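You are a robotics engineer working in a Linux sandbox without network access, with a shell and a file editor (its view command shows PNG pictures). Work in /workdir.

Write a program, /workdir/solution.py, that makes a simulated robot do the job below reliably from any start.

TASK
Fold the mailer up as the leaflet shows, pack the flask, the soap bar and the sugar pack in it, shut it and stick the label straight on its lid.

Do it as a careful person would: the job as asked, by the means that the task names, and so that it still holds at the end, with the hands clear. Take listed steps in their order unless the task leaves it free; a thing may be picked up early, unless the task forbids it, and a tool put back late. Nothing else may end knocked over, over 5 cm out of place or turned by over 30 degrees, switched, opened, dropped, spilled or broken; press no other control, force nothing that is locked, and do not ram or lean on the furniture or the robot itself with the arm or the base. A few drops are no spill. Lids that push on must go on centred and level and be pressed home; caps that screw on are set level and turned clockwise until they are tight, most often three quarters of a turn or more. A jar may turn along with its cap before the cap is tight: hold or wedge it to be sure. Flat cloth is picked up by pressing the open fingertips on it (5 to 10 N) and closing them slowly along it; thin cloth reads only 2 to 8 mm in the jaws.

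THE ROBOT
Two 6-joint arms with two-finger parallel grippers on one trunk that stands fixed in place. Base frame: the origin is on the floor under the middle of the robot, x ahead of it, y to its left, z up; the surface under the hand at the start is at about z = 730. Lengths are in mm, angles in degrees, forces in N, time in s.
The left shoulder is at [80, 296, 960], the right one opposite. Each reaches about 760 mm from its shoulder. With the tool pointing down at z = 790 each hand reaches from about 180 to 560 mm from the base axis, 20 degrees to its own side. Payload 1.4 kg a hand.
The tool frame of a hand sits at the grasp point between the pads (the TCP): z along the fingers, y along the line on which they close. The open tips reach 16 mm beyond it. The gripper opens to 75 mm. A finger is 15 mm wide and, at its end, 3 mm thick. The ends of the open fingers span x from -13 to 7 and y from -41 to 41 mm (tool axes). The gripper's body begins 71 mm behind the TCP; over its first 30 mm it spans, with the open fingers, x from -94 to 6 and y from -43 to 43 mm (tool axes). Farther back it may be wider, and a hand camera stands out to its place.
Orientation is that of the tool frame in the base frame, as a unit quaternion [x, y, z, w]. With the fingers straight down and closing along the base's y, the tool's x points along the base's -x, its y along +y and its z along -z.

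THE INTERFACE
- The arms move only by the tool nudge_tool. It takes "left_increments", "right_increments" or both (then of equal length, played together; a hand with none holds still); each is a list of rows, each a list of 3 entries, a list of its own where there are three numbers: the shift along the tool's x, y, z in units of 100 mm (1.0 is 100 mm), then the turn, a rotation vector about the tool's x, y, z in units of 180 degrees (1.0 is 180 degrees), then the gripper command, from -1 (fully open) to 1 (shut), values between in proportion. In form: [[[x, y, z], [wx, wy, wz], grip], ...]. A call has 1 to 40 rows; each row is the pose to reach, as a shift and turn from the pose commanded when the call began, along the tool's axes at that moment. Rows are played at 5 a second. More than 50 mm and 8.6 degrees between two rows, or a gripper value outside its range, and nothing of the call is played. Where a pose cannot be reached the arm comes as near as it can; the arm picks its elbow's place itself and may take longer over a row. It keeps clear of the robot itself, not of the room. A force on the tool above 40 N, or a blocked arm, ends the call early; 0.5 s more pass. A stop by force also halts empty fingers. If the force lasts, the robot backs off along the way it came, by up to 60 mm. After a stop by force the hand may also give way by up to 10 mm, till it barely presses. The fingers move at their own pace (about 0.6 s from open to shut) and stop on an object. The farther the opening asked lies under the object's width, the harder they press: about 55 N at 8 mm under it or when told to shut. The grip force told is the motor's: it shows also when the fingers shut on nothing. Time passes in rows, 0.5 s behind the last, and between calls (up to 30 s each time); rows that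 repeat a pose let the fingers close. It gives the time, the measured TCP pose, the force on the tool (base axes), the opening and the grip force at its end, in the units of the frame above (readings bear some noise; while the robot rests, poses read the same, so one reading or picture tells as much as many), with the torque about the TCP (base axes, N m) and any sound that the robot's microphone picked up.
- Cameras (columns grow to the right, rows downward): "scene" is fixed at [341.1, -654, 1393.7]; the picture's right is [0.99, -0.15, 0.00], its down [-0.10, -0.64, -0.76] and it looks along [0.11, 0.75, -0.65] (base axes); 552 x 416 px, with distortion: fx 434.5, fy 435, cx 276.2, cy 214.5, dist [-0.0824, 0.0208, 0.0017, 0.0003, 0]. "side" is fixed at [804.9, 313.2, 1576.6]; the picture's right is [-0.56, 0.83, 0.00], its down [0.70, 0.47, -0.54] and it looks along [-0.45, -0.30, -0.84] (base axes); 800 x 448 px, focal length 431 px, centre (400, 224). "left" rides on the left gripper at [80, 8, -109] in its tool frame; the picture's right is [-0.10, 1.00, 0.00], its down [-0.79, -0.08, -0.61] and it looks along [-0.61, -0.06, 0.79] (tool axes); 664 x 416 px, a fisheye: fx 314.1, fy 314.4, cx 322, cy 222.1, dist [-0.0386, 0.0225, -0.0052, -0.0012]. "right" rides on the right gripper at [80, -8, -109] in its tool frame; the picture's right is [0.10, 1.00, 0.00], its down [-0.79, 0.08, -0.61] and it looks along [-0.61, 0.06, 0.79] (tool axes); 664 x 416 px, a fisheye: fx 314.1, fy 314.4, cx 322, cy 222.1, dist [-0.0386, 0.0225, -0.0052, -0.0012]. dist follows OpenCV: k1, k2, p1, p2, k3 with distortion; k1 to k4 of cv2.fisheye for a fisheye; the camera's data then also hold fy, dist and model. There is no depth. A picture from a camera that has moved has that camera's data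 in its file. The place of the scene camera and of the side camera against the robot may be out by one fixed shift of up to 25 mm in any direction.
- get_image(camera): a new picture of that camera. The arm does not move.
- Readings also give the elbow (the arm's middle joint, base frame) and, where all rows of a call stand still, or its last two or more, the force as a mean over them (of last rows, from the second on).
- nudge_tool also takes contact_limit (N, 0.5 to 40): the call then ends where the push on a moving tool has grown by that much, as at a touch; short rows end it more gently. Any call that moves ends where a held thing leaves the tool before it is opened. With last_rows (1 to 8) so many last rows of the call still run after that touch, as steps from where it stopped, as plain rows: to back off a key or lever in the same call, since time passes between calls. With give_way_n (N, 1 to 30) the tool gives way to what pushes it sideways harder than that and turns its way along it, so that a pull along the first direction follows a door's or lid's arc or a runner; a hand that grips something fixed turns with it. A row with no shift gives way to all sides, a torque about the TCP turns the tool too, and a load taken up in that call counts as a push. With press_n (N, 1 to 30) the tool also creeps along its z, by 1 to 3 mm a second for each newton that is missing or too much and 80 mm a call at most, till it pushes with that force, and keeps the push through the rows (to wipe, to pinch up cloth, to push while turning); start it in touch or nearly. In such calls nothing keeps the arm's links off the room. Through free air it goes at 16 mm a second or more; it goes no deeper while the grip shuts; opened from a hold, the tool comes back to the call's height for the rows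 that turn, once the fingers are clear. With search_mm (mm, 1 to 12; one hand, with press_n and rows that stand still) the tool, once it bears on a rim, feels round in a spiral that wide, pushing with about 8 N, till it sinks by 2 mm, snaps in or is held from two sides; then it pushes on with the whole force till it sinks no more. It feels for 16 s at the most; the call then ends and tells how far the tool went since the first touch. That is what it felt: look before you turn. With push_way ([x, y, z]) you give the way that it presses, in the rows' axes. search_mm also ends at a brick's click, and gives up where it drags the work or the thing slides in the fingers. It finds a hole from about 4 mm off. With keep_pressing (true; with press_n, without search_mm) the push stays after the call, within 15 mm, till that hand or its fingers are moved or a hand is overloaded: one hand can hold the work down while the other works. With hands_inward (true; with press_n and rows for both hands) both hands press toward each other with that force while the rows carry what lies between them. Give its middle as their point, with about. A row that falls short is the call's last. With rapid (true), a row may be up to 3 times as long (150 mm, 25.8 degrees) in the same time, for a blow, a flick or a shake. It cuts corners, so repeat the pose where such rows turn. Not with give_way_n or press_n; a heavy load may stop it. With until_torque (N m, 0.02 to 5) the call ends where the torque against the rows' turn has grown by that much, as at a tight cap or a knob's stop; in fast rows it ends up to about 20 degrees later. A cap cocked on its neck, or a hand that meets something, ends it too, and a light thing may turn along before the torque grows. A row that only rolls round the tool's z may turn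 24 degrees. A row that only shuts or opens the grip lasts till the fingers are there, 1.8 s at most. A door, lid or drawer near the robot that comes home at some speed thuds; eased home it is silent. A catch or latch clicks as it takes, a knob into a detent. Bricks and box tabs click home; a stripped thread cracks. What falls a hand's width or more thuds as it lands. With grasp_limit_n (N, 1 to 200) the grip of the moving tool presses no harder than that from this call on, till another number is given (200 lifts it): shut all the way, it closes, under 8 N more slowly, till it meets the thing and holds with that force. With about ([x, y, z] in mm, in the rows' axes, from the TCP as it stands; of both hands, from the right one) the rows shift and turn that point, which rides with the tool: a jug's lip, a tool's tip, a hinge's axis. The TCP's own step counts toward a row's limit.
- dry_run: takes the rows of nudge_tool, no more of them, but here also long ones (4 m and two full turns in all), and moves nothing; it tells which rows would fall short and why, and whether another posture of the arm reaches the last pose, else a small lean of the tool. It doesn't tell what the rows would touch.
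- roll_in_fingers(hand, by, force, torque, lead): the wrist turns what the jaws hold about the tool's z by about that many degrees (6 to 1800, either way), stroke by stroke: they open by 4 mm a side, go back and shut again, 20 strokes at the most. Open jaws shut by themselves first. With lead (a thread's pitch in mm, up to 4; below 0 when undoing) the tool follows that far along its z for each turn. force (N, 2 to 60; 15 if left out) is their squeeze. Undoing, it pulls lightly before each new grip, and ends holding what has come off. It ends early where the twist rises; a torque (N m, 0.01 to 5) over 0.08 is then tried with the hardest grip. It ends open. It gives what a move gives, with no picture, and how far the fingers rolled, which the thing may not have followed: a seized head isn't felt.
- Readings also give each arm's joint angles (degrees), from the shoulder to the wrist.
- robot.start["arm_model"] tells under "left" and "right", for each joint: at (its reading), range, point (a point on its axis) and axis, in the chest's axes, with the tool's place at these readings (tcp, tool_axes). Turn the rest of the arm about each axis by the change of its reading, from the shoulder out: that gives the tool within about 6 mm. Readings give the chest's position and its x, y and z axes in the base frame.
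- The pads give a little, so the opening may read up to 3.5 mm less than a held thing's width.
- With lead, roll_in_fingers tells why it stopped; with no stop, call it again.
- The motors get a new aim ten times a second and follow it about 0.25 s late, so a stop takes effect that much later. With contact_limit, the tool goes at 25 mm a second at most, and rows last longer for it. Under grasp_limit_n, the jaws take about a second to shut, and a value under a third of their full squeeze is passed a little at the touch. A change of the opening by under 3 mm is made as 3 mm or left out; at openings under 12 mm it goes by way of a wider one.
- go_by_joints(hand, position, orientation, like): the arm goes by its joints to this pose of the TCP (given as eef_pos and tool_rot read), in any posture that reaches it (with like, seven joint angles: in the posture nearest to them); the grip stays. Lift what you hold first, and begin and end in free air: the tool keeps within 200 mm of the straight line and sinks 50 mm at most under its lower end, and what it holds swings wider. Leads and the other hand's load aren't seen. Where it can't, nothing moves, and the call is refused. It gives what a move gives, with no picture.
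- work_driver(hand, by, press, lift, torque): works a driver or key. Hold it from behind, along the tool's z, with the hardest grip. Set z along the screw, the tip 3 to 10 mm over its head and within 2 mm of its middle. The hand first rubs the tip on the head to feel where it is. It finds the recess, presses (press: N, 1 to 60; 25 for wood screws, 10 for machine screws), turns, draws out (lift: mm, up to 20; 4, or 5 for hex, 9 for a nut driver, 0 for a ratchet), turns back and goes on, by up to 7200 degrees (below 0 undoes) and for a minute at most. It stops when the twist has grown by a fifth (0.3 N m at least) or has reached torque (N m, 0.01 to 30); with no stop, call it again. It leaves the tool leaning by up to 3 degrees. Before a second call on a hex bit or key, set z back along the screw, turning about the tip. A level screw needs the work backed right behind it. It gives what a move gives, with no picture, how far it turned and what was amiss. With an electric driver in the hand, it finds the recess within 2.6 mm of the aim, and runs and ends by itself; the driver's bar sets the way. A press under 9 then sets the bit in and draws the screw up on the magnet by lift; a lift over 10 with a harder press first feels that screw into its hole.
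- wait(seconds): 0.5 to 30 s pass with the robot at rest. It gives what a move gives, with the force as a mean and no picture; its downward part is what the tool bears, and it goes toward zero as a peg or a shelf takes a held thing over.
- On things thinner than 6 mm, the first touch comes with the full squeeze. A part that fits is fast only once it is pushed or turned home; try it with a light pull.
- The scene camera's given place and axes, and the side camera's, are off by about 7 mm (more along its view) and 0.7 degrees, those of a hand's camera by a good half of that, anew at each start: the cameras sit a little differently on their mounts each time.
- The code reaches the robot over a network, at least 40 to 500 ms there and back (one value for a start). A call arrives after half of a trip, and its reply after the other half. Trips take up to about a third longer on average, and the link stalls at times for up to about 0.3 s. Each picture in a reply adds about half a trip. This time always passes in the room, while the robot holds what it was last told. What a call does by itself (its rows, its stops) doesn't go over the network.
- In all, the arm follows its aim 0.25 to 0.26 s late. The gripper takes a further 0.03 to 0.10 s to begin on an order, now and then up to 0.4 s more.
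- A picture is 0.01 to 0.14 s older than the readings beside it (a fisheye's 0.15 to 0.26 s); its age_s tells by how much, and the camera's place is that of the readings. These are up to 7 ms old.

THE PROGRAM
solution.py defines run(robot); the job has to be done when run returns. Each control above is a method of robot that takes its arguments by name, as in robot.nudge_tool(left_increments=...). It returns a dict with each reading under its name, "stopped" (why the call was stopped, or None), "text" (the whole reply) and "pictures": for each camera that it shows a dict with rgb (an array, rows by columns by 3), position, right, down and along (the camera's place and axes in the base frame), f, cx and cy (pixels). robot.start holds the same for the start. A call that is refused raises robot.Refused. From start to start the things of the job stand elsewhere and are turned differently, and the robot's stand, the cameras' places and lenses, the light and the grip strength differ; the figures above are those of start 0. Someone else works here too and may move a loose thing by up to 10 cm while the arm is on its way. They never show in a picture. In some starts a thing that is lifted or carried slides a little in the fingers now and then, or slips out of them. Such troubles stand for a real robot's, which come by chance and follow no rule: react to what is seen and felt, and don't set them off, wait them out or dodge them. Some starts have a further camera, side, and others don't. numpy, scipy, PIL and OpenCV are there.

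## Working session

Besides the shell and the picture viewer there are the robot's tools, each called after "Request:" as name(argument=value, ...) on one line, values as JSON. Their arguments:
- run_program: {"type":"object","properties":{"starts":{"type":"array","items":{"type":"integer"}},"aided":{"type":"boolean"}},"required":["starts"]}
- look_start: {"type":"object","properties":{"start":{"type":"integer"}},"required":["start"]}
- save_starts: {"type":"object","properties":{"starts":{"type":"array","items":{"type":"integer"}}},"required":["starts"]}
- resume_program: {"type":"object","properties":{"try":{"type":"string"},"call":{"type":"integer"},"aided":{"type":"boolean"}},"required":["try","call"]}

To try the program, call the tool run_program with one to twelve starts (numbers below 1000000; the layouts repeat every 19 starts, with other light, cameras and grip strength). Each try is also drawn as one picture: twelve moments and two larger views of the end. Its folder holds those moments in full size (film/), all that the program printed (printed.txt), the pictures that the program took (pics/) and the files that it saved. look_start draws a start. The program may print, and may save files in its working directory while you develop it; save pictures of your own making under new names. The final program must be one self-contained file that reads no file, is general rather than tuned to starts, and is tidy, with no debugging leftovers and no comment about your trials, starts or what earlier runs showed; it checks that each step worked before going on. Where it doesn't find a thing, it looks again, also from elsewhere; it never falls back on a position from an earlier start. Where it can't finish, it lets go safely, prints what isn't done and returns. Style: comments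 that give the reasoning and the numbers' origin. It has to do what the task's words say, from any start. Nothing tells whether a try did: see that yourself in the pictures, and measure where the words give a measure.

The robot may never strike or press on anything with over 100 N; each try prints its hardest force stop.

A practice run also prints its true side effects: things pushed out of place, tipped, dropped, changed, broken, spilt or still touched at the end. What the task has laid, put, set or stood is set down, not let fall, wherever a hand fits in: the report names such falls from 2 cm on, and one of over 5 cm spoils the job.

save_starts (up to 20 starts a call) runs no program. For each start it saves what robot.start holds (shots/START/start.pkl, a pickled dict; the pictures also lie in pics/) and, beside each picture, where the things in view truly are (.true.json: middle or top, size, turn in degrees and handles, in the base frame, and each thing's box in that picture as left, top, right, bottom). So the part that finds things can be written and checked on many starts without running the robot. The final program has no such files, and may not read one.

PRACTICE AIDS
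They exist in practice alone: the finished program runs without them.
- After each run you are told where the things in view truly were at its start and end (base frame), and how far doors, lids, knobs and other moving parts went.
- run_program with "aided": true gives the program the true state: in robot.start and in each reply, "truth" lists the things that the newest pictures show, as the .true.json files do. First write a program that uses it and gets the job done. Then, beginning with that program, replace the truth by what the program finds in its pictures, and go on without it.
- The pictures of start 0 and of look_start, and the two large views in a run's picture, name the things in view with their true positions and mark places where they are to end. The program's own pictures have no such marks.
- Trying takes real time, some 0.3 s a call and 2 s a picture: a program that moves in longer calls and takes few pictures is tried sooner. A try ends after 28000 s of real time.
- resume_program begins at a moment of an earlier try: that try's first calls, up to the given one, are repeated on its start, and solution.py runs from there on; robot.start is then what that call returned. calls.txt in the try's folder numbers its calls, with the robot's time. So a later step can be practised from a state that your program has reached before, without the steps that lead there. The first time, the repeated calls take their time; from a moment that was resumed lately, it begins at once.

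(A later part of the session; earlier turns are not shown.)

```bash
cd /workdir && cat src/dev.py tools/lib.py tools/mock.py tools/build.py tools/lg.py tools/pics.py exp/h2.py exp/c1.py
```

```text
import pickle, json, time, base64, zlib, traceback
np.set_printoptions(precision=2, suppress=True, linewidth=200)
class Dev:
    """development wrapper: logs all calls"""
    def __init__(s, robot):
        s.r = robot; s.start = robot.start; s.Refused = robot.Refused; s.n = N0; s.txt = open('log.txt', 'w'); s.bot = None; s.strict = False; s.verbose = False
        s.log = [('start', {}, robot.start, {})]; s.truth = {}; s.note(robot.start)
    def note(s, r):
        s.fresh = []
        for t in r.get('truth') or []:
            s.truth[t['name']] = t; s.fresh.append(t['name'])
        for n in list(s.fresh):
            w = 'mailer ' + n.split()[-2] + ' wall' if n.endswith(' ear') else None
            if w and w not in s.fresh and np.hypot(*s.truth[n]['axis'][:2]) < 0.5:
                a = s.truth[n]['axis']; y = np.radians(s.truth['mailer']['yaw']); out = np.array([-np.sin(y), np.cos(y)]) * (1 if 'back' in n else -1)
                s.truth[w] = dict(now=float(np.degrees(np.arctan2(abs(a[2]), np.sign(a[2]) * out @ a[:2])))); s.fresh.append(w)
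    def say(s, *a):
        print(f'[{s.n}]', *a, file=s.txt); s.txt.flush()
    def angles(s):
        m = s.truth.get('mailer', {})
        return f"M{m.get('centre')} {m.get('yaw')} t{m.get('tilt')} " + ' '.join(f"{''.join(w[0] for w in n.split()[1:])}={s.truth[n]['now']:.1f}" for n in sorted(s.fresh) if abs(s.truth[n].get('now', 0)) > 0.25)
    def __getattr__(s, name):
        f = getattr(s.r, name)
        def call(**kw):
            r = f(**kw); s.n += 1; s.note(r)
            ex = {}
            if s.bot: ex = {h: dict(told=a.told.copy(), goal=a.goal.copy(), q=a.q.copy(), way=a.way.copy()) for h, a in s.bot.arms.items()}; ex['x'] = s.bot.tracker.x.copy()
            s.log.append((name, kw, r, ex))
            odd = [l for l in r['text'].split('\n') if l and not l.startswith(('time', 'left_', 'right_', 'chest', 'taken', 'stops so far')) and 'joints allow' not in l]
            if odd or r['stopped']: s.say('ODD', [o[:70] for o in odd])
            if s.strict and name != 'dry_run' and ('out of reach' in r['text'] or r['stopped'] and 'contact_limit' not in kw): raise RuntimeError('stop')
            return r
        return call
    def state(s):
        b = s.bot
        def plain(o):
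            if type(o).__module__ == Bot.__module__ and not isinstance(o, (Dev, Picture)):
                return ('OBJ', type(o).__name__, {k: plain(v) for k, v in o.__dict__.items() if k not in ('robot', 'reply', 'bot') and not (isinstance(o, Tracker) and k == 'arms')})
            if isinstance(o, dict): return {k: plain(v) for k, v in o.items()}
            if isinstance(o, (Picture, Dev)): return None
            return o
        return pickle.dumps((s.n, plain(b)))
    def mark(s, name):
        open(f'mark_{name}.pkl', 'wb').write(s.state()); s.say('MARK', name)
    def restore(s):
        def build(o):
            if isinstance(o, tuple) and len(o) == 3 and isinstance(o[0], str) and o[0] == 'OBJ':
                x = object.__new__(globals()[o[1]]); x.__dict__.update({k: build(v) for k, v in o[2].items()}); return x
            if isinstance(o, dict): return {k: build(v) for k, v in o.items()}
            return o
        b = build(pickle.loads(zlib.decompress(base64.b64decode(STATE)))[1]); b.tracker.arms = b.arms; b.robot = s; s.bot = b; b.reply = s.start
        return b
    def save(s):
        pickle.dump(s.log, open('log.pkl', 'wb'))

def run(robot):
    d = Dev(robot)
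    try:
        experiment(d)
    except Exception:
        t = [l[:150] for l in traceback.format_exc().split("\n") if l.strip(" ~^")]; d.say("\n".join(t[3:5] + t[-3:]))
    finally:
        d.save()
        if d.bot: d.mark('end')
import pickle,sys,json,glob,os
import numpy as np
from where import folder,every
np.set_printoptions(precision=2,suppress=True,linewidth=170)
def _load(*names):
    for n in names: exec(compile(open(f'/workdir/src/{n}.py').read(),f'/workdir/src/{n}.py','exec'),globals())
_load(*open('/workdir/src/ORDER').read().split())
def log(run):
    return pickle.load(open(folder(run)+'/log.pkl','rb'))
def save(im,name='a'): cv2.imwrite(f'/workdir/v/{name}.png',np.ascontiguousarray(im[...,::-1] if im.ndim==3 else im))
def sheet(ims,n):
    h=max(i.shape[0] for i in ims); w=max(i.shape[1] for i in ims)
    ims=[np.pad(i,((0,h-i.shape[0]),(0,w-i.shape[1]),(0,0))) for i in ims]
    ims+=[ims[0]*0]*(-len(ims)%n)
    return np.vstack([np.hstack(ims[i:i+n]) for i in range(0,len(ims),n)])
def bot_from(run,mark):
    def build(o):
        if isinstance(o,tuple) and len(o)==3 and isinstance(o[0],str) and o[0]=='OBJ':
            x=object.__new__(globals()[o[1]]); x.__dict__.update({k:build(v) for k,v in o[2].items()}); return x
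        if isinstance(o,dict): return {k:build(v) for k,v in o.items()}
        return o
    b=build(pickle.load(open(folder(run)+f'/mark_{mark}.pkl','rb'))[1]); b.tracker.arms=b.arms; return b
def set_state(b,ex):
    b.tracker.x=ex['x'].copy()
    for h in HANDS:
        a=b.arms[h]; a.q=ex[h]['q']; a.way=ex[h]['way']; a.errors=ex['x'][b.tracker.block[h]]
def up(b):
    b.__class__=globals().get('Packer',Folder); b.things=getattr(b,'things',{})
    for a in b.arms.values(): a.straight=a.chain(STRAIGHT); a.push=getattr(a,'push',np.zeros(6))
    return b
def why(b,hand,T,opening=0,beside=None,card=None,tip=None):
    a=b.arms[hand]; q=a.solve(T,0); read,true=b.posture(hand,T,opening,tip); free=true[2*len(ROUGH_FINGER):]
    v=dict(joint=a.leeway(q),plat=np.min(np.maximum(read[:,0]-168,read[:,2]-900)-read[:,3]),table=np.min(free[:,2]-free[:,3])-738)
    if beside is not None: v.update(guard=distance(read,beside[0])-35,arms=distance(true,beside[1])-15)
    if card is not None: v['card']=np.min(card.query(free[:,:3])[0]-free[:,3]-4)
    for n,t in b.things.items(): v[n[:5]]=np.min(t.distance(true[:,:3])-true[:,3]-8)
    return f"{hand[0]} q{q.round().astype(int)} "+' '.join(f'{k}={x:.0f}' for k,x in v.items() if x<30)
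def nearest(b,hand,T,opening,angles=None,n=3):
    """which panels are nearest to which part of the hand (tool coords)"""
    true=b.posture(hand,T,opening)[1]; out=[]
    for name in PANELS:
        pts=card_points(b.tracker.M,{**b.tracker.angles,**(angles or {})},[name]); dd=cKDTree(pts).query(true[:,:3])[0]-true[:,3]-1.5; k=dd.argmin()
        out.append((dd[k],name,apply(inv(T),true[k,:3]).round().astype(int).tolist()))
    return ' '.join(f'{nm}:{d:.0f}{p}' for d,nm,p in sorted(out)[:n])
def states(run):
    """(call, true angles, extras, reply) after each call"""
    L=log(run); n0=int(open(folder(run)+'/solution.py').read().split('\nN0 = ')[-1].split('\n')[0]); st={}; out={}
    names={'mailer front wall': 'front', 'mailer back wall': 'back', 'mailer lid': 'lid', 'mailer tuck flap': 'tuck'}
    for s in HANDS: names.update({f'mailer {s} {a}': f'{s} {c}' for a, c in (('inner wall', 'inner'), ('outer wall', 'outer'), ('wall top', 'top'), ('front ear', 'front ear'), ('back ear', 'back ear'), ('lid wing', 'wing'))})
    for i,(nm,kw,r,ex) in enumerate(L):
        for t in r.get('truth') or []:
            if t['name'] in names: st[names[t['name']]]=t['now']
        out[n0+i]=(dict(st),ex,r,nm,kw)
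    return out
"""kinematic dry run of solution.py: prints reach failures and clearance violations"""
import os,sys,pickle,glob,time,json,numpy as np
os.makedirs('/tmp/mock',exist_ok=True); os.chdir('/tmp/mock')
g={'__name__':'sol','MOCK':True}; exec(compile(open('/workdir/solution.py').read(),'solution.py','exec'),g)
n=sys.argv[1] if len(sys.argv)>1 else 12
st=pickle.load(open(f'/workdir/shots/{n}/start.pkl','rb'))
st['truth']=[t for f in glob.glob(f'/workdir/shots/{n}/pics/*.true.json') for t in json.load(open(f))['things']]
class R:
    start=st; Refused=Exception
    def reply(s):
        r={k:v for k,v in st.items() if k not in('pictures','arm_model','truth')}; r['text']=''
        for h,a in s.d.bot.arms.items():
            r[h+'_joint angles']=np.insert(a.goal,2,0); r[h+'_grip_width']=a.opening
        return r
    def nudge_tool(s,**k): return s.reply()
    def wait(s,**k): return s.reply()
    def go_by_joints(s,**k): return s.reply()
    def get_image(s,camera): return dict(text='',stopped=None,pictures={camera:st['pictures'][camera]})
g['Tracker'].observe=lambda s,n,p,*a,**k:(setattr(p,'fit',(999,999,0,np.zeros(6))),999)[1]
follow=g['Bot'].follow
def line():
    import inspect
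    return [f'{f.function}:{f.lineno}' for f in inspect.stack() if f.filename=='solution.py' and f.function not in('go','went','creep')][:2]
def checked(s,hand,joints,openings,**k):
    a=s.arms[hand]; lag=a.lag.copy(); follow(s,hand,joints,openings,**k); o=s.posture(g['other'](hand)); worst={}
    for i in list(range(0,len(joints),2))+[-1]:
        read=g['balls'](a,joints[i]+a.push,openings[i]); true=g['placed'](a,joints[i],openings[i])[1]; x=true[2*len(g['ROUGH_FINGER']):]
        v={'arms':g['distance'](true,o[1])-15,'guard':g['distance'](read,o[0])-35,'plat':np.min(np.maximum(read[:,0]-168,read[:,2]-900)-read[:,3]),'table':np.min(x[:,2]-x[:,3])-738,'joint':a.leeway(joints[i])}
        for kk,x in v.items(): worst[kk]=min(worst.get(kk,1e9),x)
    bad={kk:round(x) for kk,x in worst.items() if x<-0.5}
    if bad: d.say('BAD',hand,line(),bad)
g['Bot'].follow=checked
r=R(); d=g['Dev'](r); r.d=d; t=time.time()
try: g['experiment'](d); msg=f"mock ok, calls {d.n-g['N0']}, {time.time()-t:.0f} s"
except Exception:
    import traceback; msg='\n'.join([l[:170] for l in traceback.format_exc().split('\n') if '~' not in l and '^' not in l][-8:])
d.txt.flush(); print(*[l[:170] for l in open('log.txt').read().split('\n') if l and 'look' not in l and 'MARK' not in l and '] l [' not in l and '] r [' not in l],msg,sep='\n')
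import sys,glob,pickle,base64,zlib
from where import folder
parts=open('/workdir/src/ORDER').read().split()
s=''.join(open(f'/workdir/src/{n}.py').read() for n in parts)
s+='\nN0 = 0\nSTATE = None\n'
if len(sys.argv)>2:
    f=folder(sys.argv[2])+f'/mark_{sys.argv[3]}.pkl'; raw=open(f,'rb').read()
    n=pickle.loads(raw)[0]; print('resume',f.split('/')[-2],'call',n)
    s+=f'N0 = {n}\nSTATE = {base64.b64encode(zlib.compress(raw))!r}\n'
s+=open('/workdir/src/dev.py').read()+open('/workdir/exp/common.py').read()+open(f'/workdir/exp/{sys.argv[1]}.py').read()
compile(s,'solution.py','exec'); open('/workdir/solution.py','w').write(s)
"""compact view of a run's log: only what changed from line to line"""
import sys,re,glob
from where import folder
f=folder(sys.argv[1])+'/log.txt'; last={}; m0=None; lo=int(sys.argv[2]) if len(sys.argv)>2 else 0; hi=int(sys.argv[3]) if len(sys.argv)>3 else 9999
for l in open(f):
    l=l.rstrip(); n=re.match(r'\[(\d+)\]',l)
    m=re.search(r' M\[(.*?)\] (\S+) t(\S+)(.*)',l)
    if m:
        M='M'+','.join(str(round(float(x))) for x in m[1].split(','))+f' {float(m[2]):.0f}'+(f' t{m[3]}' if m[3]!='0' else ''); out=[M] if M!=m0 else []; m0=M
        for k,v in re.findall(r'(\w+)=(\S+)',m[4]):
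            if abs(float(v)-last.get(k,0))>=1.5: out.append(f'{k}={float(v):.0f}'); last[k]=float(v)
        l=l[:m.start()]+' '+' '.join(out)
    l=re.sub(r'\[([-\d. ]+)\]',lambda x:'['+' '.join(f'{float(v):.0f}' for v in x[1].split())+']',l); l=re.sub(r'(\[[-\d ]+\])\1',r'\1',l).replace('np.float64','')
    if not n or lo<=int(n[1])<=hi: print(l[:200])
import sys; sys.path.insert(0,'/workdir/tools')
from lib import *
"""pics.py RUN CAM [ncol] [scale] [sel] [crop]: sheet of a run's pictures"""
run=sys.argv[1]; cams=sys.argv[2].split(','); n=int(sys.argv[3]) if len(sys.argv)>3 else 3; sc=float(sys.argv[4]) if len(sys.argv)>4 else 0.6
L=log(run); n0=int(open(folder(run)+'/solution.py').read().split('\nN0 = ')[-1].split('\n')[0])
ims=[]
for i,(name,kw,r,ex) in enumerate(L):
    if name=='get_image' and kw['camera'] in cams:
        im=np.ascontiguousarray(r['pictures'][kw['camera']]['rgb'])
        if kw['camera'] in HANDS: im=np.ascontiguousarray(im[::-1,::-1])
        if len(sys.argv)>6:
            x0,y0,x1,y1=eval(sys.argv[6]); im=im[y0:y1,x0:x1]
        im=cv2.resize(im,None,fx=sc,fy=sc,interpolation=cv2.INTER_AREA if sc<1 else cv2.INTER_CUBIC)
        cv2.putText(im,f'{len(ims)}:{n0+i}',(3,14),0,0.5,(255,255,0),1); ims.append(im)
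if len(sys.argv)>5 and sys.argv[5]!=':':
    s=sys.argv[5]; ims=eval(f'ims[{s}]') if ':' in s else [ims[int(k)] for k in s.split(',')]
save(sheet(ims,n)); print(len(ims))
def seat(b, h):
    L = b.here(h); n = b.clicks
    b.go(h, L, opening=[7.5], grasp_limit_n=200, hold=5)
    for f in (8, 14, 20, 26):
        if b.clicks < n + 2: b.go(h, L, push=-f * UP, hold=5)
    b.go(h, L)
def experiment(d):
    aid(); b = upgrade(d.restore()); d.verbose = True
    pitch = b.hold_back_ear('right'); d.mark('held')
    b.roll('left'); d.mark('rolled')
    b.go('left', b.here('left'), opening=[5.5], hold=4)
    b.draw_down('right', 'front', pitch); d.mark('drawn')
    seat(b, 'left'); d.mark('seated')
    b.go('left', b.here('left'), opening=[30], hold=5); b.go('left', b.here('left'), opening=[0], hold=5); b.go('left', b.here('left'), push=-10 * UP)
    b.let_go('right', 30, 90)
    b.roll('right'); d.mark('rolled2'); seat(b, 'right')
    for h in HANDS: b.let_go(h, 30, 90); b.park(h); b.look(h, 5)
    b.look('scene')
def experiment(d):
    b = d.bot = Folder(d); obs = Tracker.observe
    def told(tr, name, p, *a):
        n = obs(tr, name, p, *a); f = getattr(p, 'fit', [0, 0, 0, np.zeros(6)]); d.say('obs', name, n, f[1], round(f[2]), f[3].round(1)); return n
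    Tracker.observe = told
    b.find_mailer(); d.mark('cal'); aid(); d.say(b.tracker.x[b.tracker.block['mailer'][[0, 1, 5]]], d.angles())
    for h, s in zip(HANDS, (1, -1)):
        for x, y, z, pitch in ((290, 330, 945, -12), (430, 300, 950, 5)):
            b.travel(h, pose([x, s * y + b.tracker.M[1, 3] / 2, z], upright(180, pitch))); b.look(h)
        b.park(h)
    b.look('scene')
    for k in ('flask', 'soap bar', 'sugar pack'):
        t = d.truth[k]; b.things[k] = Block(pose([*t['centre'][:2], TABLE], rot('z', t['yaw'])), t['size'])
    for _ in range(5): b.prise('right back ear', 178)
```

```bash
cd /workdir && cat > /tmp/t1.py <<'E'
import sys; sys.path.insert(0,'/workdir/tools')
from lib import *
b=up(bot_from('63','end')); print(b.tracker.M[:3,3], b.tracker.x[b.tracker.block['mailer'][5]], {k:round(v) for k,v in b.tracker.angles.items()})
panel=PANELS['tuck']; hand='right'; s=1
for X,pitch,flip in [(50,35,1),(60,45,1),(60,60,1),(60,75,1),(50,35,-1),(60,45,-1),(60,60,-1),(60,75,-1)]:
  print(X,pitch,flip)
  for beyond,ahead,op,ang in ((72,-18,44,0),(38,-18,44,0),(-35,35,44,140),(-35,3,3,180)):
    spot=(panel.at+beyond*panel.out+X*np.abs(panel.axis))[:2]
    T=b.lid_pose(spot,-90-pitch,flip,ahead-op/2)
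    print('   ',why(b,hand,T,op,None,b.card({'tuck':ang})))
E
python3 /tmp/t1.py
```

```text
[388.04   7.53 730.  ] -91.3597847135276 {'front': 90, 'back': 90, 'lid': -1, 'tuck': 0, 'left front ear': 89, 'left back ear': 89, 'left wing': 0, 'left outer': 89, 'left top': 80, 'left inner': 99, 'right front ear': 89, 'right back ear': 89, 'right wing': -1, 'right outer': 90, 'right top': 80, 'right inner': 99}
50 35 1
    r q[ 24  47  38  81  62 -62] joint=5
    r q[ 24  44  52  70  62 -62] joint=16
    r q[ 27  31  89  44  63 -58] card=21
    r q[ 27  34  85  46  63 -59] card=22
60 45 1
    r q[ 20  39  57  68  52 -64] joint=18
    r q[ 20  37  66  60  52 -63] joint=26
    r q[ 22  28  98  35  53 -60] card=25
    r q[ 22  30  94  37  53 -61] card=25
60 60 1
    r q[ 15  33  74  51  37 -62] 
    r q[ 15  33  81  43  37 -62] 
    r q[ 17  27 108  19  38 -58] card=13
    r q[ 17  29 105  21  38 -59] card=13
60 75 1
    r q[ 12  29  90  25  23 -51] joint=19
    r q[ 12  31  95  18  23 -51] joint=19
    r q[ 13  29 118  -7  24 -47] joint=20 card=2
    r q[ 13  31 115  -5  23 -48] joint=19 card=2
50 35 -1
    r q[ 16  37  66  68  60 108] joint=8
    r q[ 16  38  73  60  60 108] joint=8
    r q[ 18  31 102  37  60 111] joint=5 card=12
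    r q[ 18  33  98  39  60 111] joint=5 card=12
60 45 -1
    r q[ 12  35  76  59  50 106] joint=10
    r q[ 12  37  81  52  50 106] joint=10
    r q[ 14  32 107  30  50 109] joint=7 card=8
    r q[ 13  34 104  31  50 108] joint=8 card=8
60 60 -1
    r q[ 10  35  87  44  35 108] joint=8
    r q[ 10  38  91  37  35 108] joint=8
    r q[ 11  36 113  14  35 111] joint=5 card=2
    r q[ 11  38 110  16  35 110] joint=6 card=2
60 75 -1
    r q[  9  36  99  17  21 121] joint=-5 card=25
    r q[  9  40 101  11  21 121] joint=-5 card=7
    r q[ 10  43 119 -14  22 124] joint=-8 card=2
    r q[ 10  45 116 -11  22 124] joint=-8 card=2
```

```bash
cd /workdir && python3 - <<'E'
s=open('src/fold.py').read()
s=s.replace("for pitch in (20, 30, 10) for X in (30, 50)], 45, 180)","for pitch in (45, 60) for X in (50,)], 38, 180)")
open('src/fold.py','w').write(s)
E
python3 tools/build.py h4 63 end && python3 tools/mock.py
```

```text
resume 063_start12 call 509
[512] the lid (168, 40, 1) 0.28
[518] the tuck (50, -135, 1) 1.0
[529] the right wing (164, 190, 1) 0.53
[542] the front wall (72, 34) 1.0
[549] the left wing (188, -18, 1) 0.47
mock ok, calls 54, 6 s
```

Request:
resume_program(try="063_start12", call=509, aided=true)

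```text
start 12: the program ran to its end; ended at 1410 s after 40 calls; force stops 0; side effects: po box front is still touched; po box right roll is still touched; picture: runs/065_start12/film.png
truly, at the start (base frame, mm): mailer middle [333.0, 29.0, 731.0], turned -96.0 degrees; flask middle [311.0, 352.0, 740.0], turned 73.0 degrees; mailer inside top [337.0, 28.0, 733.0], turned -96.0 degrees; soap bar middle [614.0, 364.0, 740.0], turned 105.0 degrees; sugar pack middle [465.0, 290.0, 740.0], turned -25.0 degrees; label middle [519.0, -341.0, 805.0], turned -88.0 degrees; mailer left inner wall middle [355.0, 231.0, 731.0], turned to 0.0 degrees (shut 90.0, open 0.0); mailer right front ear middle [231.0, -87.0, 731.0], turned to -0.0 degrees (shut 90.0, open 0.0); mailer right outer wall middle [318.0, -106.0, 731.0], turned to -0.0 degrees (shut 90.0, open 0.0); mailer front wall middle [243.0, 38.0, 731.0], turned to 0.0 degrees (shut 90.0, open 0.0); mailer left wall top middle [351.0, 197.0, 731.0], turned to 0.0 degrees (shut 90.0, open 0.0); mailer right wall top middle [315.0, -140.0, 731.0], turned to 0.0 degrees (shut 90.0, open 0.0); mailer right inner wall middle [311.0, -174.0, 731.0], turned to 0.0 degrees (shut 90.0, open 0.0); mailer left outer wall middle [347.0, 163.0, 731.0], turned to -0.0 degrees (shut 90.0, open 0.0); mailer right back ear middle [408.0, -106.0, 731.0], turned to 0.0 degrees (shut 90.0, open 0.0); mailer back wall middle [423.0, 19.0, 731.0], turned to -0.0 degrees (shut 90.0, open 0.0)
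truly, at the end (base frame, mm): mailer middle [401.0, 43.0, 732.0], turned -88.0 degrees; flask middle [311.0, 352.0, 740.0], turned 73.0 degrees; mailer inside top [405.0, 43.0, 733.0], turned -88.0 degrees; soap bar middle [614.0, 364.0, 740.0], turned 105.0 degrees; sugar pack middle [465.0, 290.0, 740.0], turned -25.0 degrees; label middle [519.0, -341.0, 805.0], turned -88.0 degrees; mailer right wall top middle [404.0, -57.0, 795.0], turned to 85.8 degrees (shut 90.0, open 0.0); mailer right inner wall middle [404.0, -53.0, 764.0], turned to 93.5 degrees (shut 90.0, open 0.0); mailer right outer wall middle [404.0, -60.0, 763.0], turned to 89.6 degrees (shut 90.0, open 0.0); mailer right lid wing middle [439.0, -48.0, 853.0], turned to 89.3 degrees (shut 90.0, open 0.0); mailer right back ear middle [437.0, -56.0, 762.0], turned to 89.5 degrees (shut 90.0, open 0.0); mailer front wall middle [342.0, 41.0, 763.0], turned to 90.8 degrees (shut 90.0, open 0.0); mailer lid middle [459.0, 45.0, 852.0], turned to -0.2 degrees (shut 90.0, open 0.0); mailer back wall middle [459.0, 45.0, 764.0], turned to 90.2 degrees (shut 90.0, open 0.0); mailer tuck flap middle [457.0, 45.0, 938.0], turned to 4.3 degrees (shut 90.0, open 0.0); mailer left wall top middle [397.0, 143.0, 795.0], turned to 80.4 degrees (shut 90.0, open 0.0)
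truly, parts that move: mailer left inner wall turns from 90 (shut) to 0 (open) degrees: 0 at the start, 0 to 100.3 on the way, 98.9 at the end; mailer right front ear turns from 90 (shut) to 0 (open) degrees: -0 at the start, -0 to -0 on the way, -0 at the end; mailer right outer wall turns from 90 (shut) to 0 (open) degrees: -0 at the start, -0 to 90.4 on the way, 89.6 at the end; mailer front wall turns from 90 (shut) to 0 (open) degrees: 0 at the start, 0 to 90.8 on the way, 90.8 at the end; mailer left wall top turns from 90 (shut) to 0 (open) degrees: 0 at the start, 0 to 80.4 on the way, 80.4 at the end; mailer right wall top turns from 90 (shut) to 0 (open) degrees: 0 at the start, 0 to 85.8 on the way, 85.8 at the end; mailer right inner wall turns from 90 (shut) to 0 (open) degrees: 0 at the start, 0 to 99.9 on the way, 93.5 at the end; mailer left outer wall turns from 90 (shut) to 0 (open) degrees: -0 at the start, -0 to 89.7 on the way, 89.6 at the end
```

```bash
cd /workdir && python3 tools/lg.py 65
```

```text
[510] look left 297 385 [388 7 -92] {} M374,4,731 -91 bw=89 lbe=90 liw=99 low=90 lwt=80 riw=99 row=90 rwt=80
[511] look right 300 398 [387 6 -91] {} 
[512] look scene 301 422 [387 8 -92] {} 
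[512] the lid (168, 40, 1) 0.28
[514] look left 154 226 [387 8 -92] {} fw=90
[515] l [-111 80 141][-111 40 143] f0.1 
[516] l [-92 83 126][-92 43 128] f0.0 
[517] l [-79 85 111][-79 45 112] f0.1 M374,3,732 -91
[518] l [-78 68 112][-78 65 112] f55.9 M375,2,733 -92 t2
[518] the tuck (50, -135, 1) 1.0
[520] look right 101 190 [387 7 -93] {} M375,2,733 -91 t1
[521] r [50 130 214][50 86 216] f0.0 
[522] r [52 107 217][52 63 215] f0.1 M371,3,732 -94 t1 tf=8
[523] r [50 100 213][49 56 210] f0.1 M371,4,732 -94 llw=2 tf=14
[524] r [48 104 191][48 60 187] f0.1 M371,4,731 -95 tf=16
[525] r [48 106 171][48 63 167] f0.1 M370,5,731 -96 l=2 tf=14
[526] r [52 75 150] f42.0 M372,3,732 -94 tf=8
[528] r [55 113 205][54 44 201] f0.0 M362,-7,740 -98 t3 llw=4 l=-0 tf=11
[529] look right 0 259 [387 7 -93] {'tuck': 105, 'lid': 0} 
[529] MARK tuck
[529] the right wing (164, 190, 1) 0.84
[531] look right 183 371 [380 -3 -94] {} M366,-5,734 -93 t2 llw=1 rbe=90 tf=4
[532] r [134 125 98][133 81 100] f0.0 
[533] r [130 95 105][128 52 104] f0.0 M362,-3,734 -94 t2 rlw=15
[534] r [105 81 105][104 37 106] f0.1 M363,-1,734 -94 t2 rlw=65
[535] r [77 76 107][76 32 108] f0.0 M366,-1,734 -93 t2 rlw=114
[536] r [56 71 105][55 27 107] f0.1 M369,-2,734 -92 t2 rlw=127
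[537] r [56 65 106][56 46 106] f0.6 M366,-1,734 -93 t2 rlw=155
[539] r [118 87 104][117 16 107] f0.0 M372,-3,734 -91 t2 rlw=89
[540] look right 80 220 [388 -6 -91] {'right wing': 94, 'lid': 0} 
[541] l [-84 79 112][-85 44 113] f0.1 M373,-2,731 -92
[542] l [-150 83 164][-150 48 166] f0.0 
[542] MARK wing
[542] the front wall (72, 34) 1.0
[545] look right 0 366 [388 -6 -91] {} 
[546] r [97 -38 80][97 -79 81] f0.1 
[547] r [82 -33 70][82 -73 70] f0.0 M377,3,731 -92 lfe=90
[548] r [45 -9 69][46 -49 65] f0.1 M399,41,731 -90
[549] r [42 -28 69] f42.9 M401,43,732 -88 riw=94 rwt=86
[549]   File "solution.py", line 1429, in experiment
    b.hold_front('right'); b.fold_wing('left'); d.mark('wings')
  File "solution.py", line 1093, in pinch
    raise Failure(f'the {hand} hand has missed the card')
<run_path>.Failure: the right hand has missed the card
[549] MARK end
```

View /workdir/runs/065_start12/film.png

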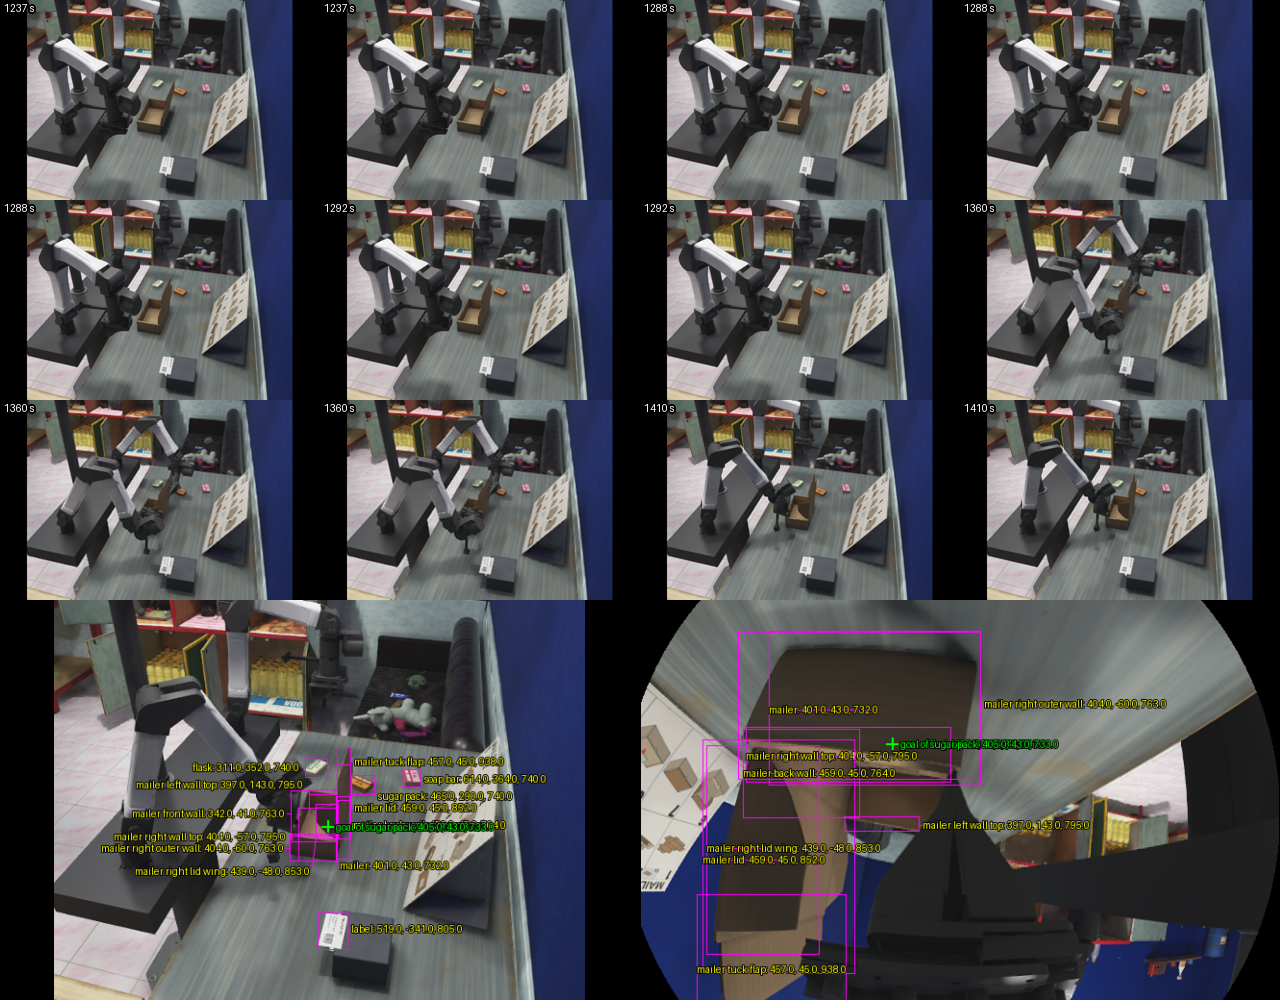

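```bash
cd /workdir && python3 - <<'E'
s=open('src/fold.py').read()
i=s.index("    def fold_flap(")
s=s[:i]+'''    def fold_flap(self, hand, name, grips, depth, peak, force):
        """One finger pushes a flap over and the jaws slide astride the fold; closing, they bring it to the peak angle.
        A grip is the place along the crease, and the fingers' heading and flip."""
        panel, width = PANELS[name], 44
        shut = CARD + depth * np.tan(np.radians(180 - peak))
        # The leading tip's way: how far beyond the crease, how far ahead of the lid, and the opening.
        way = [(72, -18, width), (40, -18, width), *[(40 * cos(a), 40 * sin(a), width) for a in (30, 60, 90, 120)],
               (-depth, 35, width), (-depth, shut - CARD / 2, shut), (-20, 45, 70), (25, 50, 70)]

        def path(along, heading, flip):
            spots = [(panel.at + beyond * panel.out + along * np.abs(panel.axis))[:2] for beyond, _, _ in way]
            return [(self.lid_pose(spot, heading, flip, ahead - opening / 2), opening) for spot, (_, ahead, opening) in zip(spots, way)]

        def rating(*grip):
            keys = path(*grip)
            return self.rate(hand, [keys[k] for k in (0, 1, 6)], self.posture(other(hand)), [self.card()] * 2 + [self.card({name: 140})])

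        grip = self.choose(grips, rating, f'the {name}')
        self.travel(hand, *path(*grip)[0])
        self.look(hand, moved=2)
        poses, openings = zip(*path(*grip))
        lid = panel_poses(self.tracker.M, self.tracker.angles)['lid'][:3, :3]
        self.go(hand, poses[1], speed=8)
        for T, (beyond, ahead, _) in zip(poses[2:6], way[2:6]):
            self.go(hand, T, speed=6, push=force * lid @ unit(beyond * UP - ahead * panel.out))
        self.go(hand, poses[6], speed=6)
        self.go(hand, poses[7], opening=[shut if peak < 180 else 0], speed=5, grasp_limit_n=200, hold=4)
        self.dwell()
        self.go(hand, *poses[8:], opening=openings[8:], speed=8)

    def fold_tuck(self, hand):
        s = SIDES[hand]
        self.fold_flap(hand, 'tuck', [(s * 50, -90 - s * pitch, s) for pitch in (45, 60)], 38, 180, 4)
        self.look(hand, moved=4, changed={'tuck': 105, 'lid': 0})

    def fold_wing(self, side):
        s = SIDES[side]
        self.fold_flap(side, side + ' wing', [(Y, 90 + s * (90 + slope), flip * s) for Y, slope, flip in
                                              ((164, 10, 1), (164, 20, 1), (170, 18, -1))], 38, 161, 2.5)
        self.look(side, moved=4, changed={side + ' wing': 94, 'lid': 0})

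    def hold_side(self, side):
        def rating(Y, pitch):
            T = self.side_pose(side, Y, 35, pitch)
            return self.rate(side, [(T @ pose([0, 0, -65]), 40), (T, 40)], cards=[self.card()] * 2)

        Y, pitch = self.choose([(-25, 35), (-35, 35), (-35, 25), (-25, 45)], rating, f'the {side} side')
        self.pinch(side, lambda: self.side_pose(side, Y, 35, pitch))
        self.go(side, self.here(side), push=-6 * UP)

    def push_lid(self, hand, *angles):
        """Push the lid on through these angles, with shut fingers on its top."""
        s, start = SIDES[hand], self.tracker.angles['lid']

        def path(bearing, pitch):
            R = upright(-90 + s * bearing, pitch)
            return [self.against('lid', {'lid': angle}, (s * 20, 215), R) for angle in (start - 14, *angles)]

        def rating(*option):
            poses = path(*option)
            return self.rate(hand, [(T, 0) for T in (pose(50 * UP) @ poses[0], poses[0], poses[-1])], self.posture(other(hand)),
                             [self.card()] * 2 + [self.card({'lid': angles[-1]})])

        option = self.choose([(90, 30), (90, 45), (-90, -20), (-90, -40)], rating, 'the lid')
        self.travel(hand, pose(50 * UP) @ path(*option)[0], 0)
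        self.look(hand, moved=2)
        for T in path(*option):
            self.go(hand, T, speed=8)
'''
open('src/fold.py','w').write(s)
E
cat > exp/h4.py <<'E'
def experiment(d):
    aid(); b = upgrade(d.restore()); d.verbose = True
    for h in ('left', 'right', 'scene'): b.look(h, 3)
    b.hold_lid('left'); b.fold_tuck('right'); d.mark('tuck'); b.fold_wing('right'); b.let_go('left', 35, 85); d.mark('wing')
    b.park('left'); b.look('left', 8); b.look('scene')
    b.hold_side('right'); b.fold_wing('left'); d.mark('wings')
    b.push_lid('left', 10, 24); b.go('left', pose([0, 0, 50]) @ b.here('left'))
    b.let_go('right'); b.park('right'); b.look('right', 5, {'lid': 10}); b.look('scene'); d.mark('broken')
    b.push_lid('left', 25, 40, 50, 58, 66, 75, 85, 92)
    b.look('right'); b.look('scene')
    b.go('left', b.here('left'), push=-10 * UP); b.go('left', b.here('left')); b.go('left', pose([0, 0, 60]) @ b.here('left'))
    b.park('left'); b.look('left', 5); b.look('scene')
E
python3 tools/build.py h4 63 end && python3 tools/mock.py
```

```text
resume 063_start12 call 509
[512] the lid (168, 40, 1) 0.28
[518] the tuck (50, -135, 1) 1.0
[530] the right wing (164, 200, 1) 0.88
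[547] the right side (-35, 25) -0.15
[548] BAD right ['travel:919', 'pinch:1085'] {'plat': -8}
[550] BAD right ['pinch:1088', 'hold_side:1333'] {'plat': -5}
[551] BAD right ['pinch:1088', 'hold_side:1333'] {'plat': -3}
[554] the left wing (164, -20, -1) 0.88
[566] the lid (90, 45) 1.0
[575] BAD right ['let_go:1100', 'experiment:1461'] {'plat': -8}
[578] the lid (90, 30) 1.0
mock ok, calls 88, 7 s
```

```bash
cd /workdir && python3 - <<'E'
s=open('src/fold.py').read()
i=s.index("    def hold_side("); j=s.index("    def push_lid(")
s=s[:i]+s[j:]
s=s.replace('''    def hold_front(self, holder):
        """Hold the front wall, and by it the blank, at the holder's own end."""
        s = SIDES[holder]

        def place(X, pitch):''','''    def hold_front(self, holder, X=72):
        """Hold the front wall, and by it the blank, this far towards the holder's own end."""
        s = SIDES[holder]

        def place(pitch):''').replace("[(72, 34), (72, 26), (72, 18)]","[(34,), (26,), (18,)]")
open('src/fold.py','w').write(s)
s=open('exp/h4.py').read()
s=s.replace("b.hold_side('right');","b.hold_front('right', 45); b.go('right', b.here('right'), push=-6 * UP);")
open('exp/h4.py','w').write(s)
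E
python3 tools/build.py h4 63 end && python3 tools/mock.py
```

```text
resume 063_start12 call 509
[512] the lid (168, 40, 1) 0.28
[518] the tuck (50, -135, 1) 1.0
[530] the right wing (164, 200, 1) 0.88
[547] the front wall (34,) 1.0
[554] the left wing (164, -20, -1) 0.88
[566] the lid (90, 45) 1.0
[578] the lid (90, 30) 1.0
mock ok, calls 88, 8 s
```

Request:
resume_program(try="063_start12", call=509, aided=true)

```text
start 12: the program ran to its end; ended at 1543 s after 89 calls; force stops 0; side effects: po box right roll is still touched; po box left roll is still touched; picture: runs/066_start12/film.png
truly, at the start (base frame, mm): mailer middle [333.0, 29.0, 731.0], turned -96.0 degrees; flask middle [311.0, 352.0, 740.0], turned 73.0 degrees; mailer inside top [337.0, 28.0, 733.0], turned -96.0 degrees; soap bar middle [614.0, 364.0, 740.0], turned 105.0 degrees; sugar pack middle [465.0, 290.0, 740.0], turned -25.0 degrees; label middle [519.0, -341.0, 805.0], turned -88.0 degrees; mailer left inner wall middle [355.0, 231.0, 731.0], turned to 0.0 degrees (shut 90.0, open 0.0); mailer right front ear middle [231.0, -87.0, 731.0], turned to -0.0 degrees (shut 90.0, open 0.0); mailer right outer wall middle [318.0, -106.0, 731.0], turned to -0.0 degrees (shut 90.0, open 0.0); mailer front wall middle [243.0, 38.0, 731.0], turned to 0.0 degrees (shut 90.0, open 0.0); mailer left wall top middle [351.0, 197.0, 731.0], turned to 0.0 degrees (shut 90.0, open 0.0); mailer right wall top middle [315.0, -140.0, 731.0], turned to 0.0 degrees (shut 90.0, open 0.0); mailer right inner wall middle [311.0, -174.0, 731.0], turned to 0.0 degrees (shut 90.0, open 0.0); mailer left outer wall middle [347.0, 163.0, 731.0], turned to -0.0 degrees (shut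 90.0, open 0.0); mailer right back ear middle [408.0, -106.0, 731.0], turned to 0.0 degrees (shut 90.0, open 0.0); mailer back wall middle [423.0, 19.0, 731.0], turned to -0.0 degrees (shut 90.0, open 0.0)
truly, at the end (base frame, mm): mailer middle [195.0, -42.0, 732.0], turned -83.0 degrees; flask middle [311.0, 352.0, 740.0], turned 73.0 degrees; mailer inside top [198.0, -42.0, 733.0], turned -83.0 degrees; soap bar middle [614.0, 364.0, 740.0], turned 105.0 degrees; sugar pack middle [465.0, 290.0, 740.0], turned -25.0 degrees; label middle [519.0, -341.0, 805.0], turned -88.0 degrees; mailer right lid wing middle [233.0, -128.0, 854.0], turned to 94.8 degrees (shut 90.0, open 0.0); mailer right wall top middle [204.0, -142.0, 796.0], turned to 80.5 degrees (shut 90.0, open 0.0); mailer right outer wall middle [206.0, -145.0, 764.0], turned to 89.6 degrees (shut 90.0, open 0.0); mailer right inner wall middle [205.0, -138.0, 765.0], turned to 98.7 degrees (shut 90.0, open 0.0); label feeder middle [578.0, -338.0, 767.0], turned -88.0 degrees; mailer tuck flap middle [235.0, -36.0, 939.0], turned to 7.6 degrees (shut 90.0, open 0.0); mailer left lid wing middle [211.0, 51.0, 853.0], turned to 94.8 degrees (shut 90.0, open 0.0); mailer lid middle [245.0, -35.0, 854.0], turned to 1.4 degrees (shut 90.0, open 0.0); mailer left wall top middle [180.0, 57.0, 795.0], turned to 80.4 degrees (shut 90.0, open 0.0); mailer left back ear middle [213.0, 61.0, 762.0], turned to 89.5 degrees (shut 90.0, open 0.0)
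truly, parts that move: mailer left inner wall turns from 90 (shut) to 0 (open) degrees: 0 at the start, 0 to 99 on the way, 98.8 at the end; mailer right front ear turns from 90 (shut) to 0 (open) degrees: -0 at the start, -0 to 89.5 on the way, 89.5 at the end; mailer right outer wall turns from 90 (shut) to 0 (open) degrees: -0 at the start, -0 to 89.6 on the way, 89.6 at the end; mailer front wall turns from 90 (shut) to 0 (open) degrees: 0 at the start, 0 to 91.2 on the way, 90.6 at the end; mailer left wall top turns from 90 (shut) to 0 (open) degrees: 0 at the start, 0 to 80.4 on the way, 80.4 at the end; mailer right wall top turns from 90 (shut) to 0 (open) degrees: 0 at the start, 0 to 80.5 on the way, 80.5 at the end; mailer right inner wall turns from 90 (shut) to 0 (open) degrees: 0 at the start, 0 to 98.9 on the way, 98.7 at the end; mailer left outer wall turns from 90 (shut) to 0 (open) degrees: -0 at the start, -0 to 89.7 on the way, 89.6 at the end
```

```bash
cd /workdir && python3 tools/lg.py 66 518
```

```text
[518] l [-77 68 112][-77 65 112] f55.6 M377,3,732 -91 t1
[518] the tuck (50, -135, 1) 1.0
[520] look right 105 198 [388 8 -92] {} M378,2,732 -91 t1
[521] r [50 127 216][50 83 218] f0.0 
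[522] r [54 89 212][54 46 214] f0.1 M373,3,731 -95 llw=3 tf=11
[523] r [54 86 211][53 42 210] f0.1 l=2 tf=16
[524] r [54 91 196][53 47 193] f0.0 tf=21
[525] r [52 104 176][51 60 172] f0.1 rbe=90 tf=16
[526] r [52 105 168][51 61 164] f0.0 M372,4,731 -96 bw=91
[527] r [53 72 150] f43.1 M374,2,731 -94 tf=11
[529] r [58 109 208][56 39 204] f0.1 M362,-6,739 -97 t3 llw=4 l=-0 tf=16
[530] look right 0 272 [388 8 -92] {'tuck': 105, 'lid': 0} 
[530] MARK tuck
[530] the right wing (164, 190, 1) 0.84
[532] look right 195 365 [383 -4 -93] {} M368,-5,734 -93 t2 llw=1 tf=8
[533] r [135 126 102][135 83 104] f0.0 M368,-5,734 -92 t2
[534] r [129 85 102][128 41 104] f0.0 M364,-2,733 -95 t1 bw=89 rlw=25
[535] r [113 70 104][113 26 106] f0.1 M365,-2,733 -94 t1 rlw=57
[536] r [94 67 104][93 23 106] f0.0 M367,-1,734 -93 t2 rlw=86
[537] r [74 76 107][74 32 107] f0.2 M372,0,734 -92 t2 rlw=111
[538] r [57 73 106][56 29 108] f0.1 M373,0,734 -92 t2 rlw=130
[539] r [55 65 107][55 50 107] f2.3 M370,1,733 -93 t1 rlw=159
[541] r [116 81 105][116 11 107] f0.0 M373,0,733 -91 t2 rlw=95
[542] look right 97 218 [387 -1 -89] {'right wing': 94, 'lid': 0} 
[543] l [-80 81 111][-81 47 112] f0.1 M374,0,731 -92
[544] l [-145 87 166][-146 52 167] f0.0 rfe=90
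[544] MARK wing
[546] look left 289 362 [387 6 -92] {} 
[547] look scene 180 414 [387 7 -92] {} 
[547] the front wall (34,) 1.0
[549] look right 112 324 [385 -0 -92] {} lfe=90
[550] r [72 -40 83][72 -80 83] f0.1 
[551] r [56 -38 62][56 -78 62] f0.1 
[552] r [39 -38 39][39 -78 39] f0.0 
[553] r [38 -56 39][38 -58 39] f56.1 M373,0,732 -92
[554] r [39 -57 39][39 -59 39] f56.1 
[554] the left wing (170, -18, 1) 0.26
[556] look left 149 286 [386 5 -92] {} 
[557] l [-134 121 108][-133 77 109] f0.0 
[558] l [-130 85 108][-130 41 108] f0.0 M372,1,734 -91 t2 bw=93 llw=18
[559] l [-114 71 112][-114 27 112] f0.0 llw=53
[560] l [-92 62 111][-92 18 110] f0.3 M373,1,732 -91 t1 bw=92 llw=95
[561] l [-72 69 113][-72 25 112] f0.7 M373,0,732 -92 bw=89 llw=122
[562] l [-57 65 109][-57 20 109] f0.5 M373,0,731 -92 llw=129 l=-2
[563] l [-56 60 113][-56 44 113] f0.9 M372,0,732 -91 llw=161
[565] l [-116 80 113][-116 9 113] f0.0 llw=95
[566] look left 134 268 [385 6 -92] {'left wing': 94, 'lid': 0} 
[566] MARK wings
[566] the lid (90, 45) -0.01
[569] look left 144 178 [382 2 -91] {} 
[570] l [-21 108 151] f38.5 
[571] l [-23 73 160] f39.2 M369,2,733 -90 t1 bw=91 l=6 tf=6
[572] ODD ['the right forearm leant on something, up to 6 N']
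[572] l [-27 69 164] f38.6 M365,5,733 -88 t1 tf=3
[573] ODD ['the right forearm leant on something, up to 8 N']
[573] l [-21 38 207] f38.5 M365,4,733 -88 t2 tf=7
[574] r [41 -58 39][41 -60 39] f56.5 
[575] r [40 -40 39][40 -75 39] f0.1 M356,6,732 -82 l=4
[576] r [77 -38 96][77 -73 96] f0.1 M353,7,732 -81
[578] look right 282 357 [364 7 -80] {'lid': 10} M351,7,731 -80
[579] look scene 230 505 [366 9 -80] {} M351,7,732 -80
[579] MARK broken
[579] the lid (90, 45) 0.29
[581] look left 153 174 [363 8 -79] {} M351,7,731 -80 l=1
[582] l [-21 97 154] f38.4 
[583] l [-20 27 153] f38.6 M308,5,731 -63
[584] l [-20 5 141] f38.2 M288,2,731 -56 l=3
[585] l [-19 -6 130] f38.7 M278,-2,731 -54
[586] l [-18 -14 120] f38.7 M272,-6,731 -53 l=5
[587] l [-13 -19 117] f38.4 l=7 tf=9
[588] l [-4 -19 117] f38.1 M273,-7,731 -53 l=8
[589] l [10 -15 118] f38.8 M276,-12,731 -54
[590] l [20 -12 120] f38.6 M277,-14,731 -55 l=11
[591] look right 0 344 [363 8 -79] {} 
[592] look scene 0 487 [363 8 -79] {} 
[593] l [18 -14 117] f38.4 tf=7
[594] l [20 -13 120] f38.3 
[595] l [-16 -34 129] f38.5 M264,-11,736 -57 t4 l=3
[597] look left 0 433 [363 8 -79] {} M195,-42,732 -83 t2 l=1
[598] look scene 0 473 [363 8 -79] {} 
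[598] MARK end
```

```bash
cd /workdir && python3 - <<'E'
s=open('src/fold.py').read()
i=s.index("    def fold_tuck("); j=s.index("    def fold_wing(")
s=s[:i]+'''    def fold_tuck(self, hand):
        """A push would move the soft arms sooner than this long crease, so it is broken first by turning the pinched flap."""
        s = SIDES[hand]

        def place(pitch, angle):
            return self.pinch_pose('tuck', (s * 50, 275), -90 - s * pitch, s, {'tuck': angle})

        def rating(pitch):
            return self.rate(hand, [(place(pitch, 0) @ pose([0, 0, -65]), 40), (place(pitch, 70), 3)], self.posture(other(hand)))

        pitch, = self.choose([(55,), (45,), (65,)], rating, 'the tuck flap')
        self.pinch(hand, lambda: place(pitch, 0))
        self.go(hand, *[place(pitch, angle) for angle in (20, 40, 55, 70, 50, 30)], speed=8)
        self.let_go(hand)
        self.look(hand, moved=4, changed={'tuck': 30})
        self.fold_flap(hand, 'tuck', [(s * 50, -90 - s * pitch, s) for pitch in (45, 60)], 38, 180, 4)
        self.look(hand, moved=4, changed={'tuck': 105, 'lid': 0})

'''+s[j:]
i=s.index("    def push_lid(")
s=s[:i]+'''    def push_lid(self, hand):
        """The shut fingers lie slanting on the lid's top edge and draw it forwards. They press down all the while,
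        which keeps the box from sliding or tipping."""
        s, start = SIDES[hand], self.tracker.angles['lid']

        def place(way, pitch, angle):
            lean = np.interp(angle, (25, 90), (45, 5))
            return self.against('lid', {'lid': angle}, (0, 217), rot('x', lean) @ upright(-90 + way * 90, pitch))

        def rating(*option):
            poses = [pose(40 * UP) @ place(*option, start)] + [place(*option, angle) for angle in (start, 40, 90)]
            return self.rate(hand, [(T, 0) for T in poses])

        option = self.choose([(s, 0), (-s, 0), (s, 20)], rating, 'the lid')
        self.travel(hand, pose(40 * UP) @ place(*option, start), 0)
        self.look(hand, moved=2)
        self.go(hand, place(*option, start), speed=8)
        for angle in np.linspace(start, 90, 10):
            self.go(hand, place(*option, angle), speed=6, push=-np.interp(angle, (20, 50), (8, 2)) * UP)
'''
open('src/fold.py','w').write(s)
E
cat > exp/h4.py <<'E'
def experiment(d):
    aid(); b = upgrade(d.restore()); d.verbose = True
    for h in ('left', 'right', 'scene'): b.look(h, 3)
    b.hold_lid('left'); b.fold_tuck('right'); d.mark('tuck'); d.verbose = False
    b.fold_wing('right'); b.let_go('left', 35, 85); d.mark('wing')
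    b.park('left'); b.look('left', 8); b.look('scene')
    b.hold_front('right', 45); b.go('right', b.here('right'), push=-6 * UP); b.fold_wing('left')
    b.let_go('right'); b.park('right'); b.look('right', 5); b.look('scene'); d.mark('wings'); d.verbose = True
    b.push_lid('left')
    b.look('right'); b.look('scene')
    b.go('left', b.here('left'), push=-10 * UP); b.go('left', b.here('left')); b.go('left', pose([0, 0, 60]) @ b.here('left'))
    b.park('left'); b.look('left', 5); b.look('scene')
E
python3 tools/build.py h4 63 end && python3 tools/mock.py; grep -n '\] l \[' /tmp/mock/log.txt | tail -15 | cut -c1-60
```

```text
resume 063_start12 call 509
[512] the lid (168, 40, 1) 0.28
[518] the tuck flap (55,) 1.0
[528] the tuck (50, -135, 1) 1.0
[540] the right wing (164, 200, 1) 0.88
[557] the front wall (34,) 1.0
[564] the left wing (164, -20, -1) 0.88
[582] the lid (-1, 0) 1.0
mock ok, calls 94, 10 s
9:[518] l [-74.8  80.9 110.8][-74.7  40.9 111.4] f0.0 M[333.
41:[585] l [ -0.7 105.  159.8][ -0.7 105.  159.8] f0.0 M[333
42:[586] l [ -0.7 105.  159.8][ -0.7 105.  159.8] f0.0 M[333
43:[587] l [ -0.7  72.1 162.5][ -0.7  72.1 162.5] f0.0 M[333
44:[588] l [ -0.7  47.4 160.4][ -0.7  47.4 160.4] f0.0 M[333
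45:[589] l [ -0.8  24.  153. ][ -0.8  24.  153. ] f0.0 M[333
46:[590] l [ -0.8   4.1 141.8][ -0.8   4.1 141.8] f0.0 M[333
47:[591] l [  0.6 -10.9 129.4][  0.6 -10.9 129.4] f0.0 M[333
48:[592] l [  0.6 -21.2 116. ][  0.6 -21.2 116. ] f0.0 M[333
49:[593] l [  0.6 -29.  100.8][  0.6 -29.  100.8] f0.0 M[333
50:[594] l [  0.6 -34.1  84.4][  0.6 -34.1  84.4] f0.0 M[333
51:[595] l [  0.6 -36.1  67.3][  0.6 -36.1  67.3] f0.0 M[333
54:[598] l [  0.6 -36.1  67.3][  0.6 -36.1  67.3] f0.0 M[333
55:[599] l [  0.6 -36.1  67.3][  0.6 -36.1  67.3] f0.0 M[333
56:[600] l [  0.4 -36.2 126.4][  0.4 -36.2 126.4] f0.0 M[333
```

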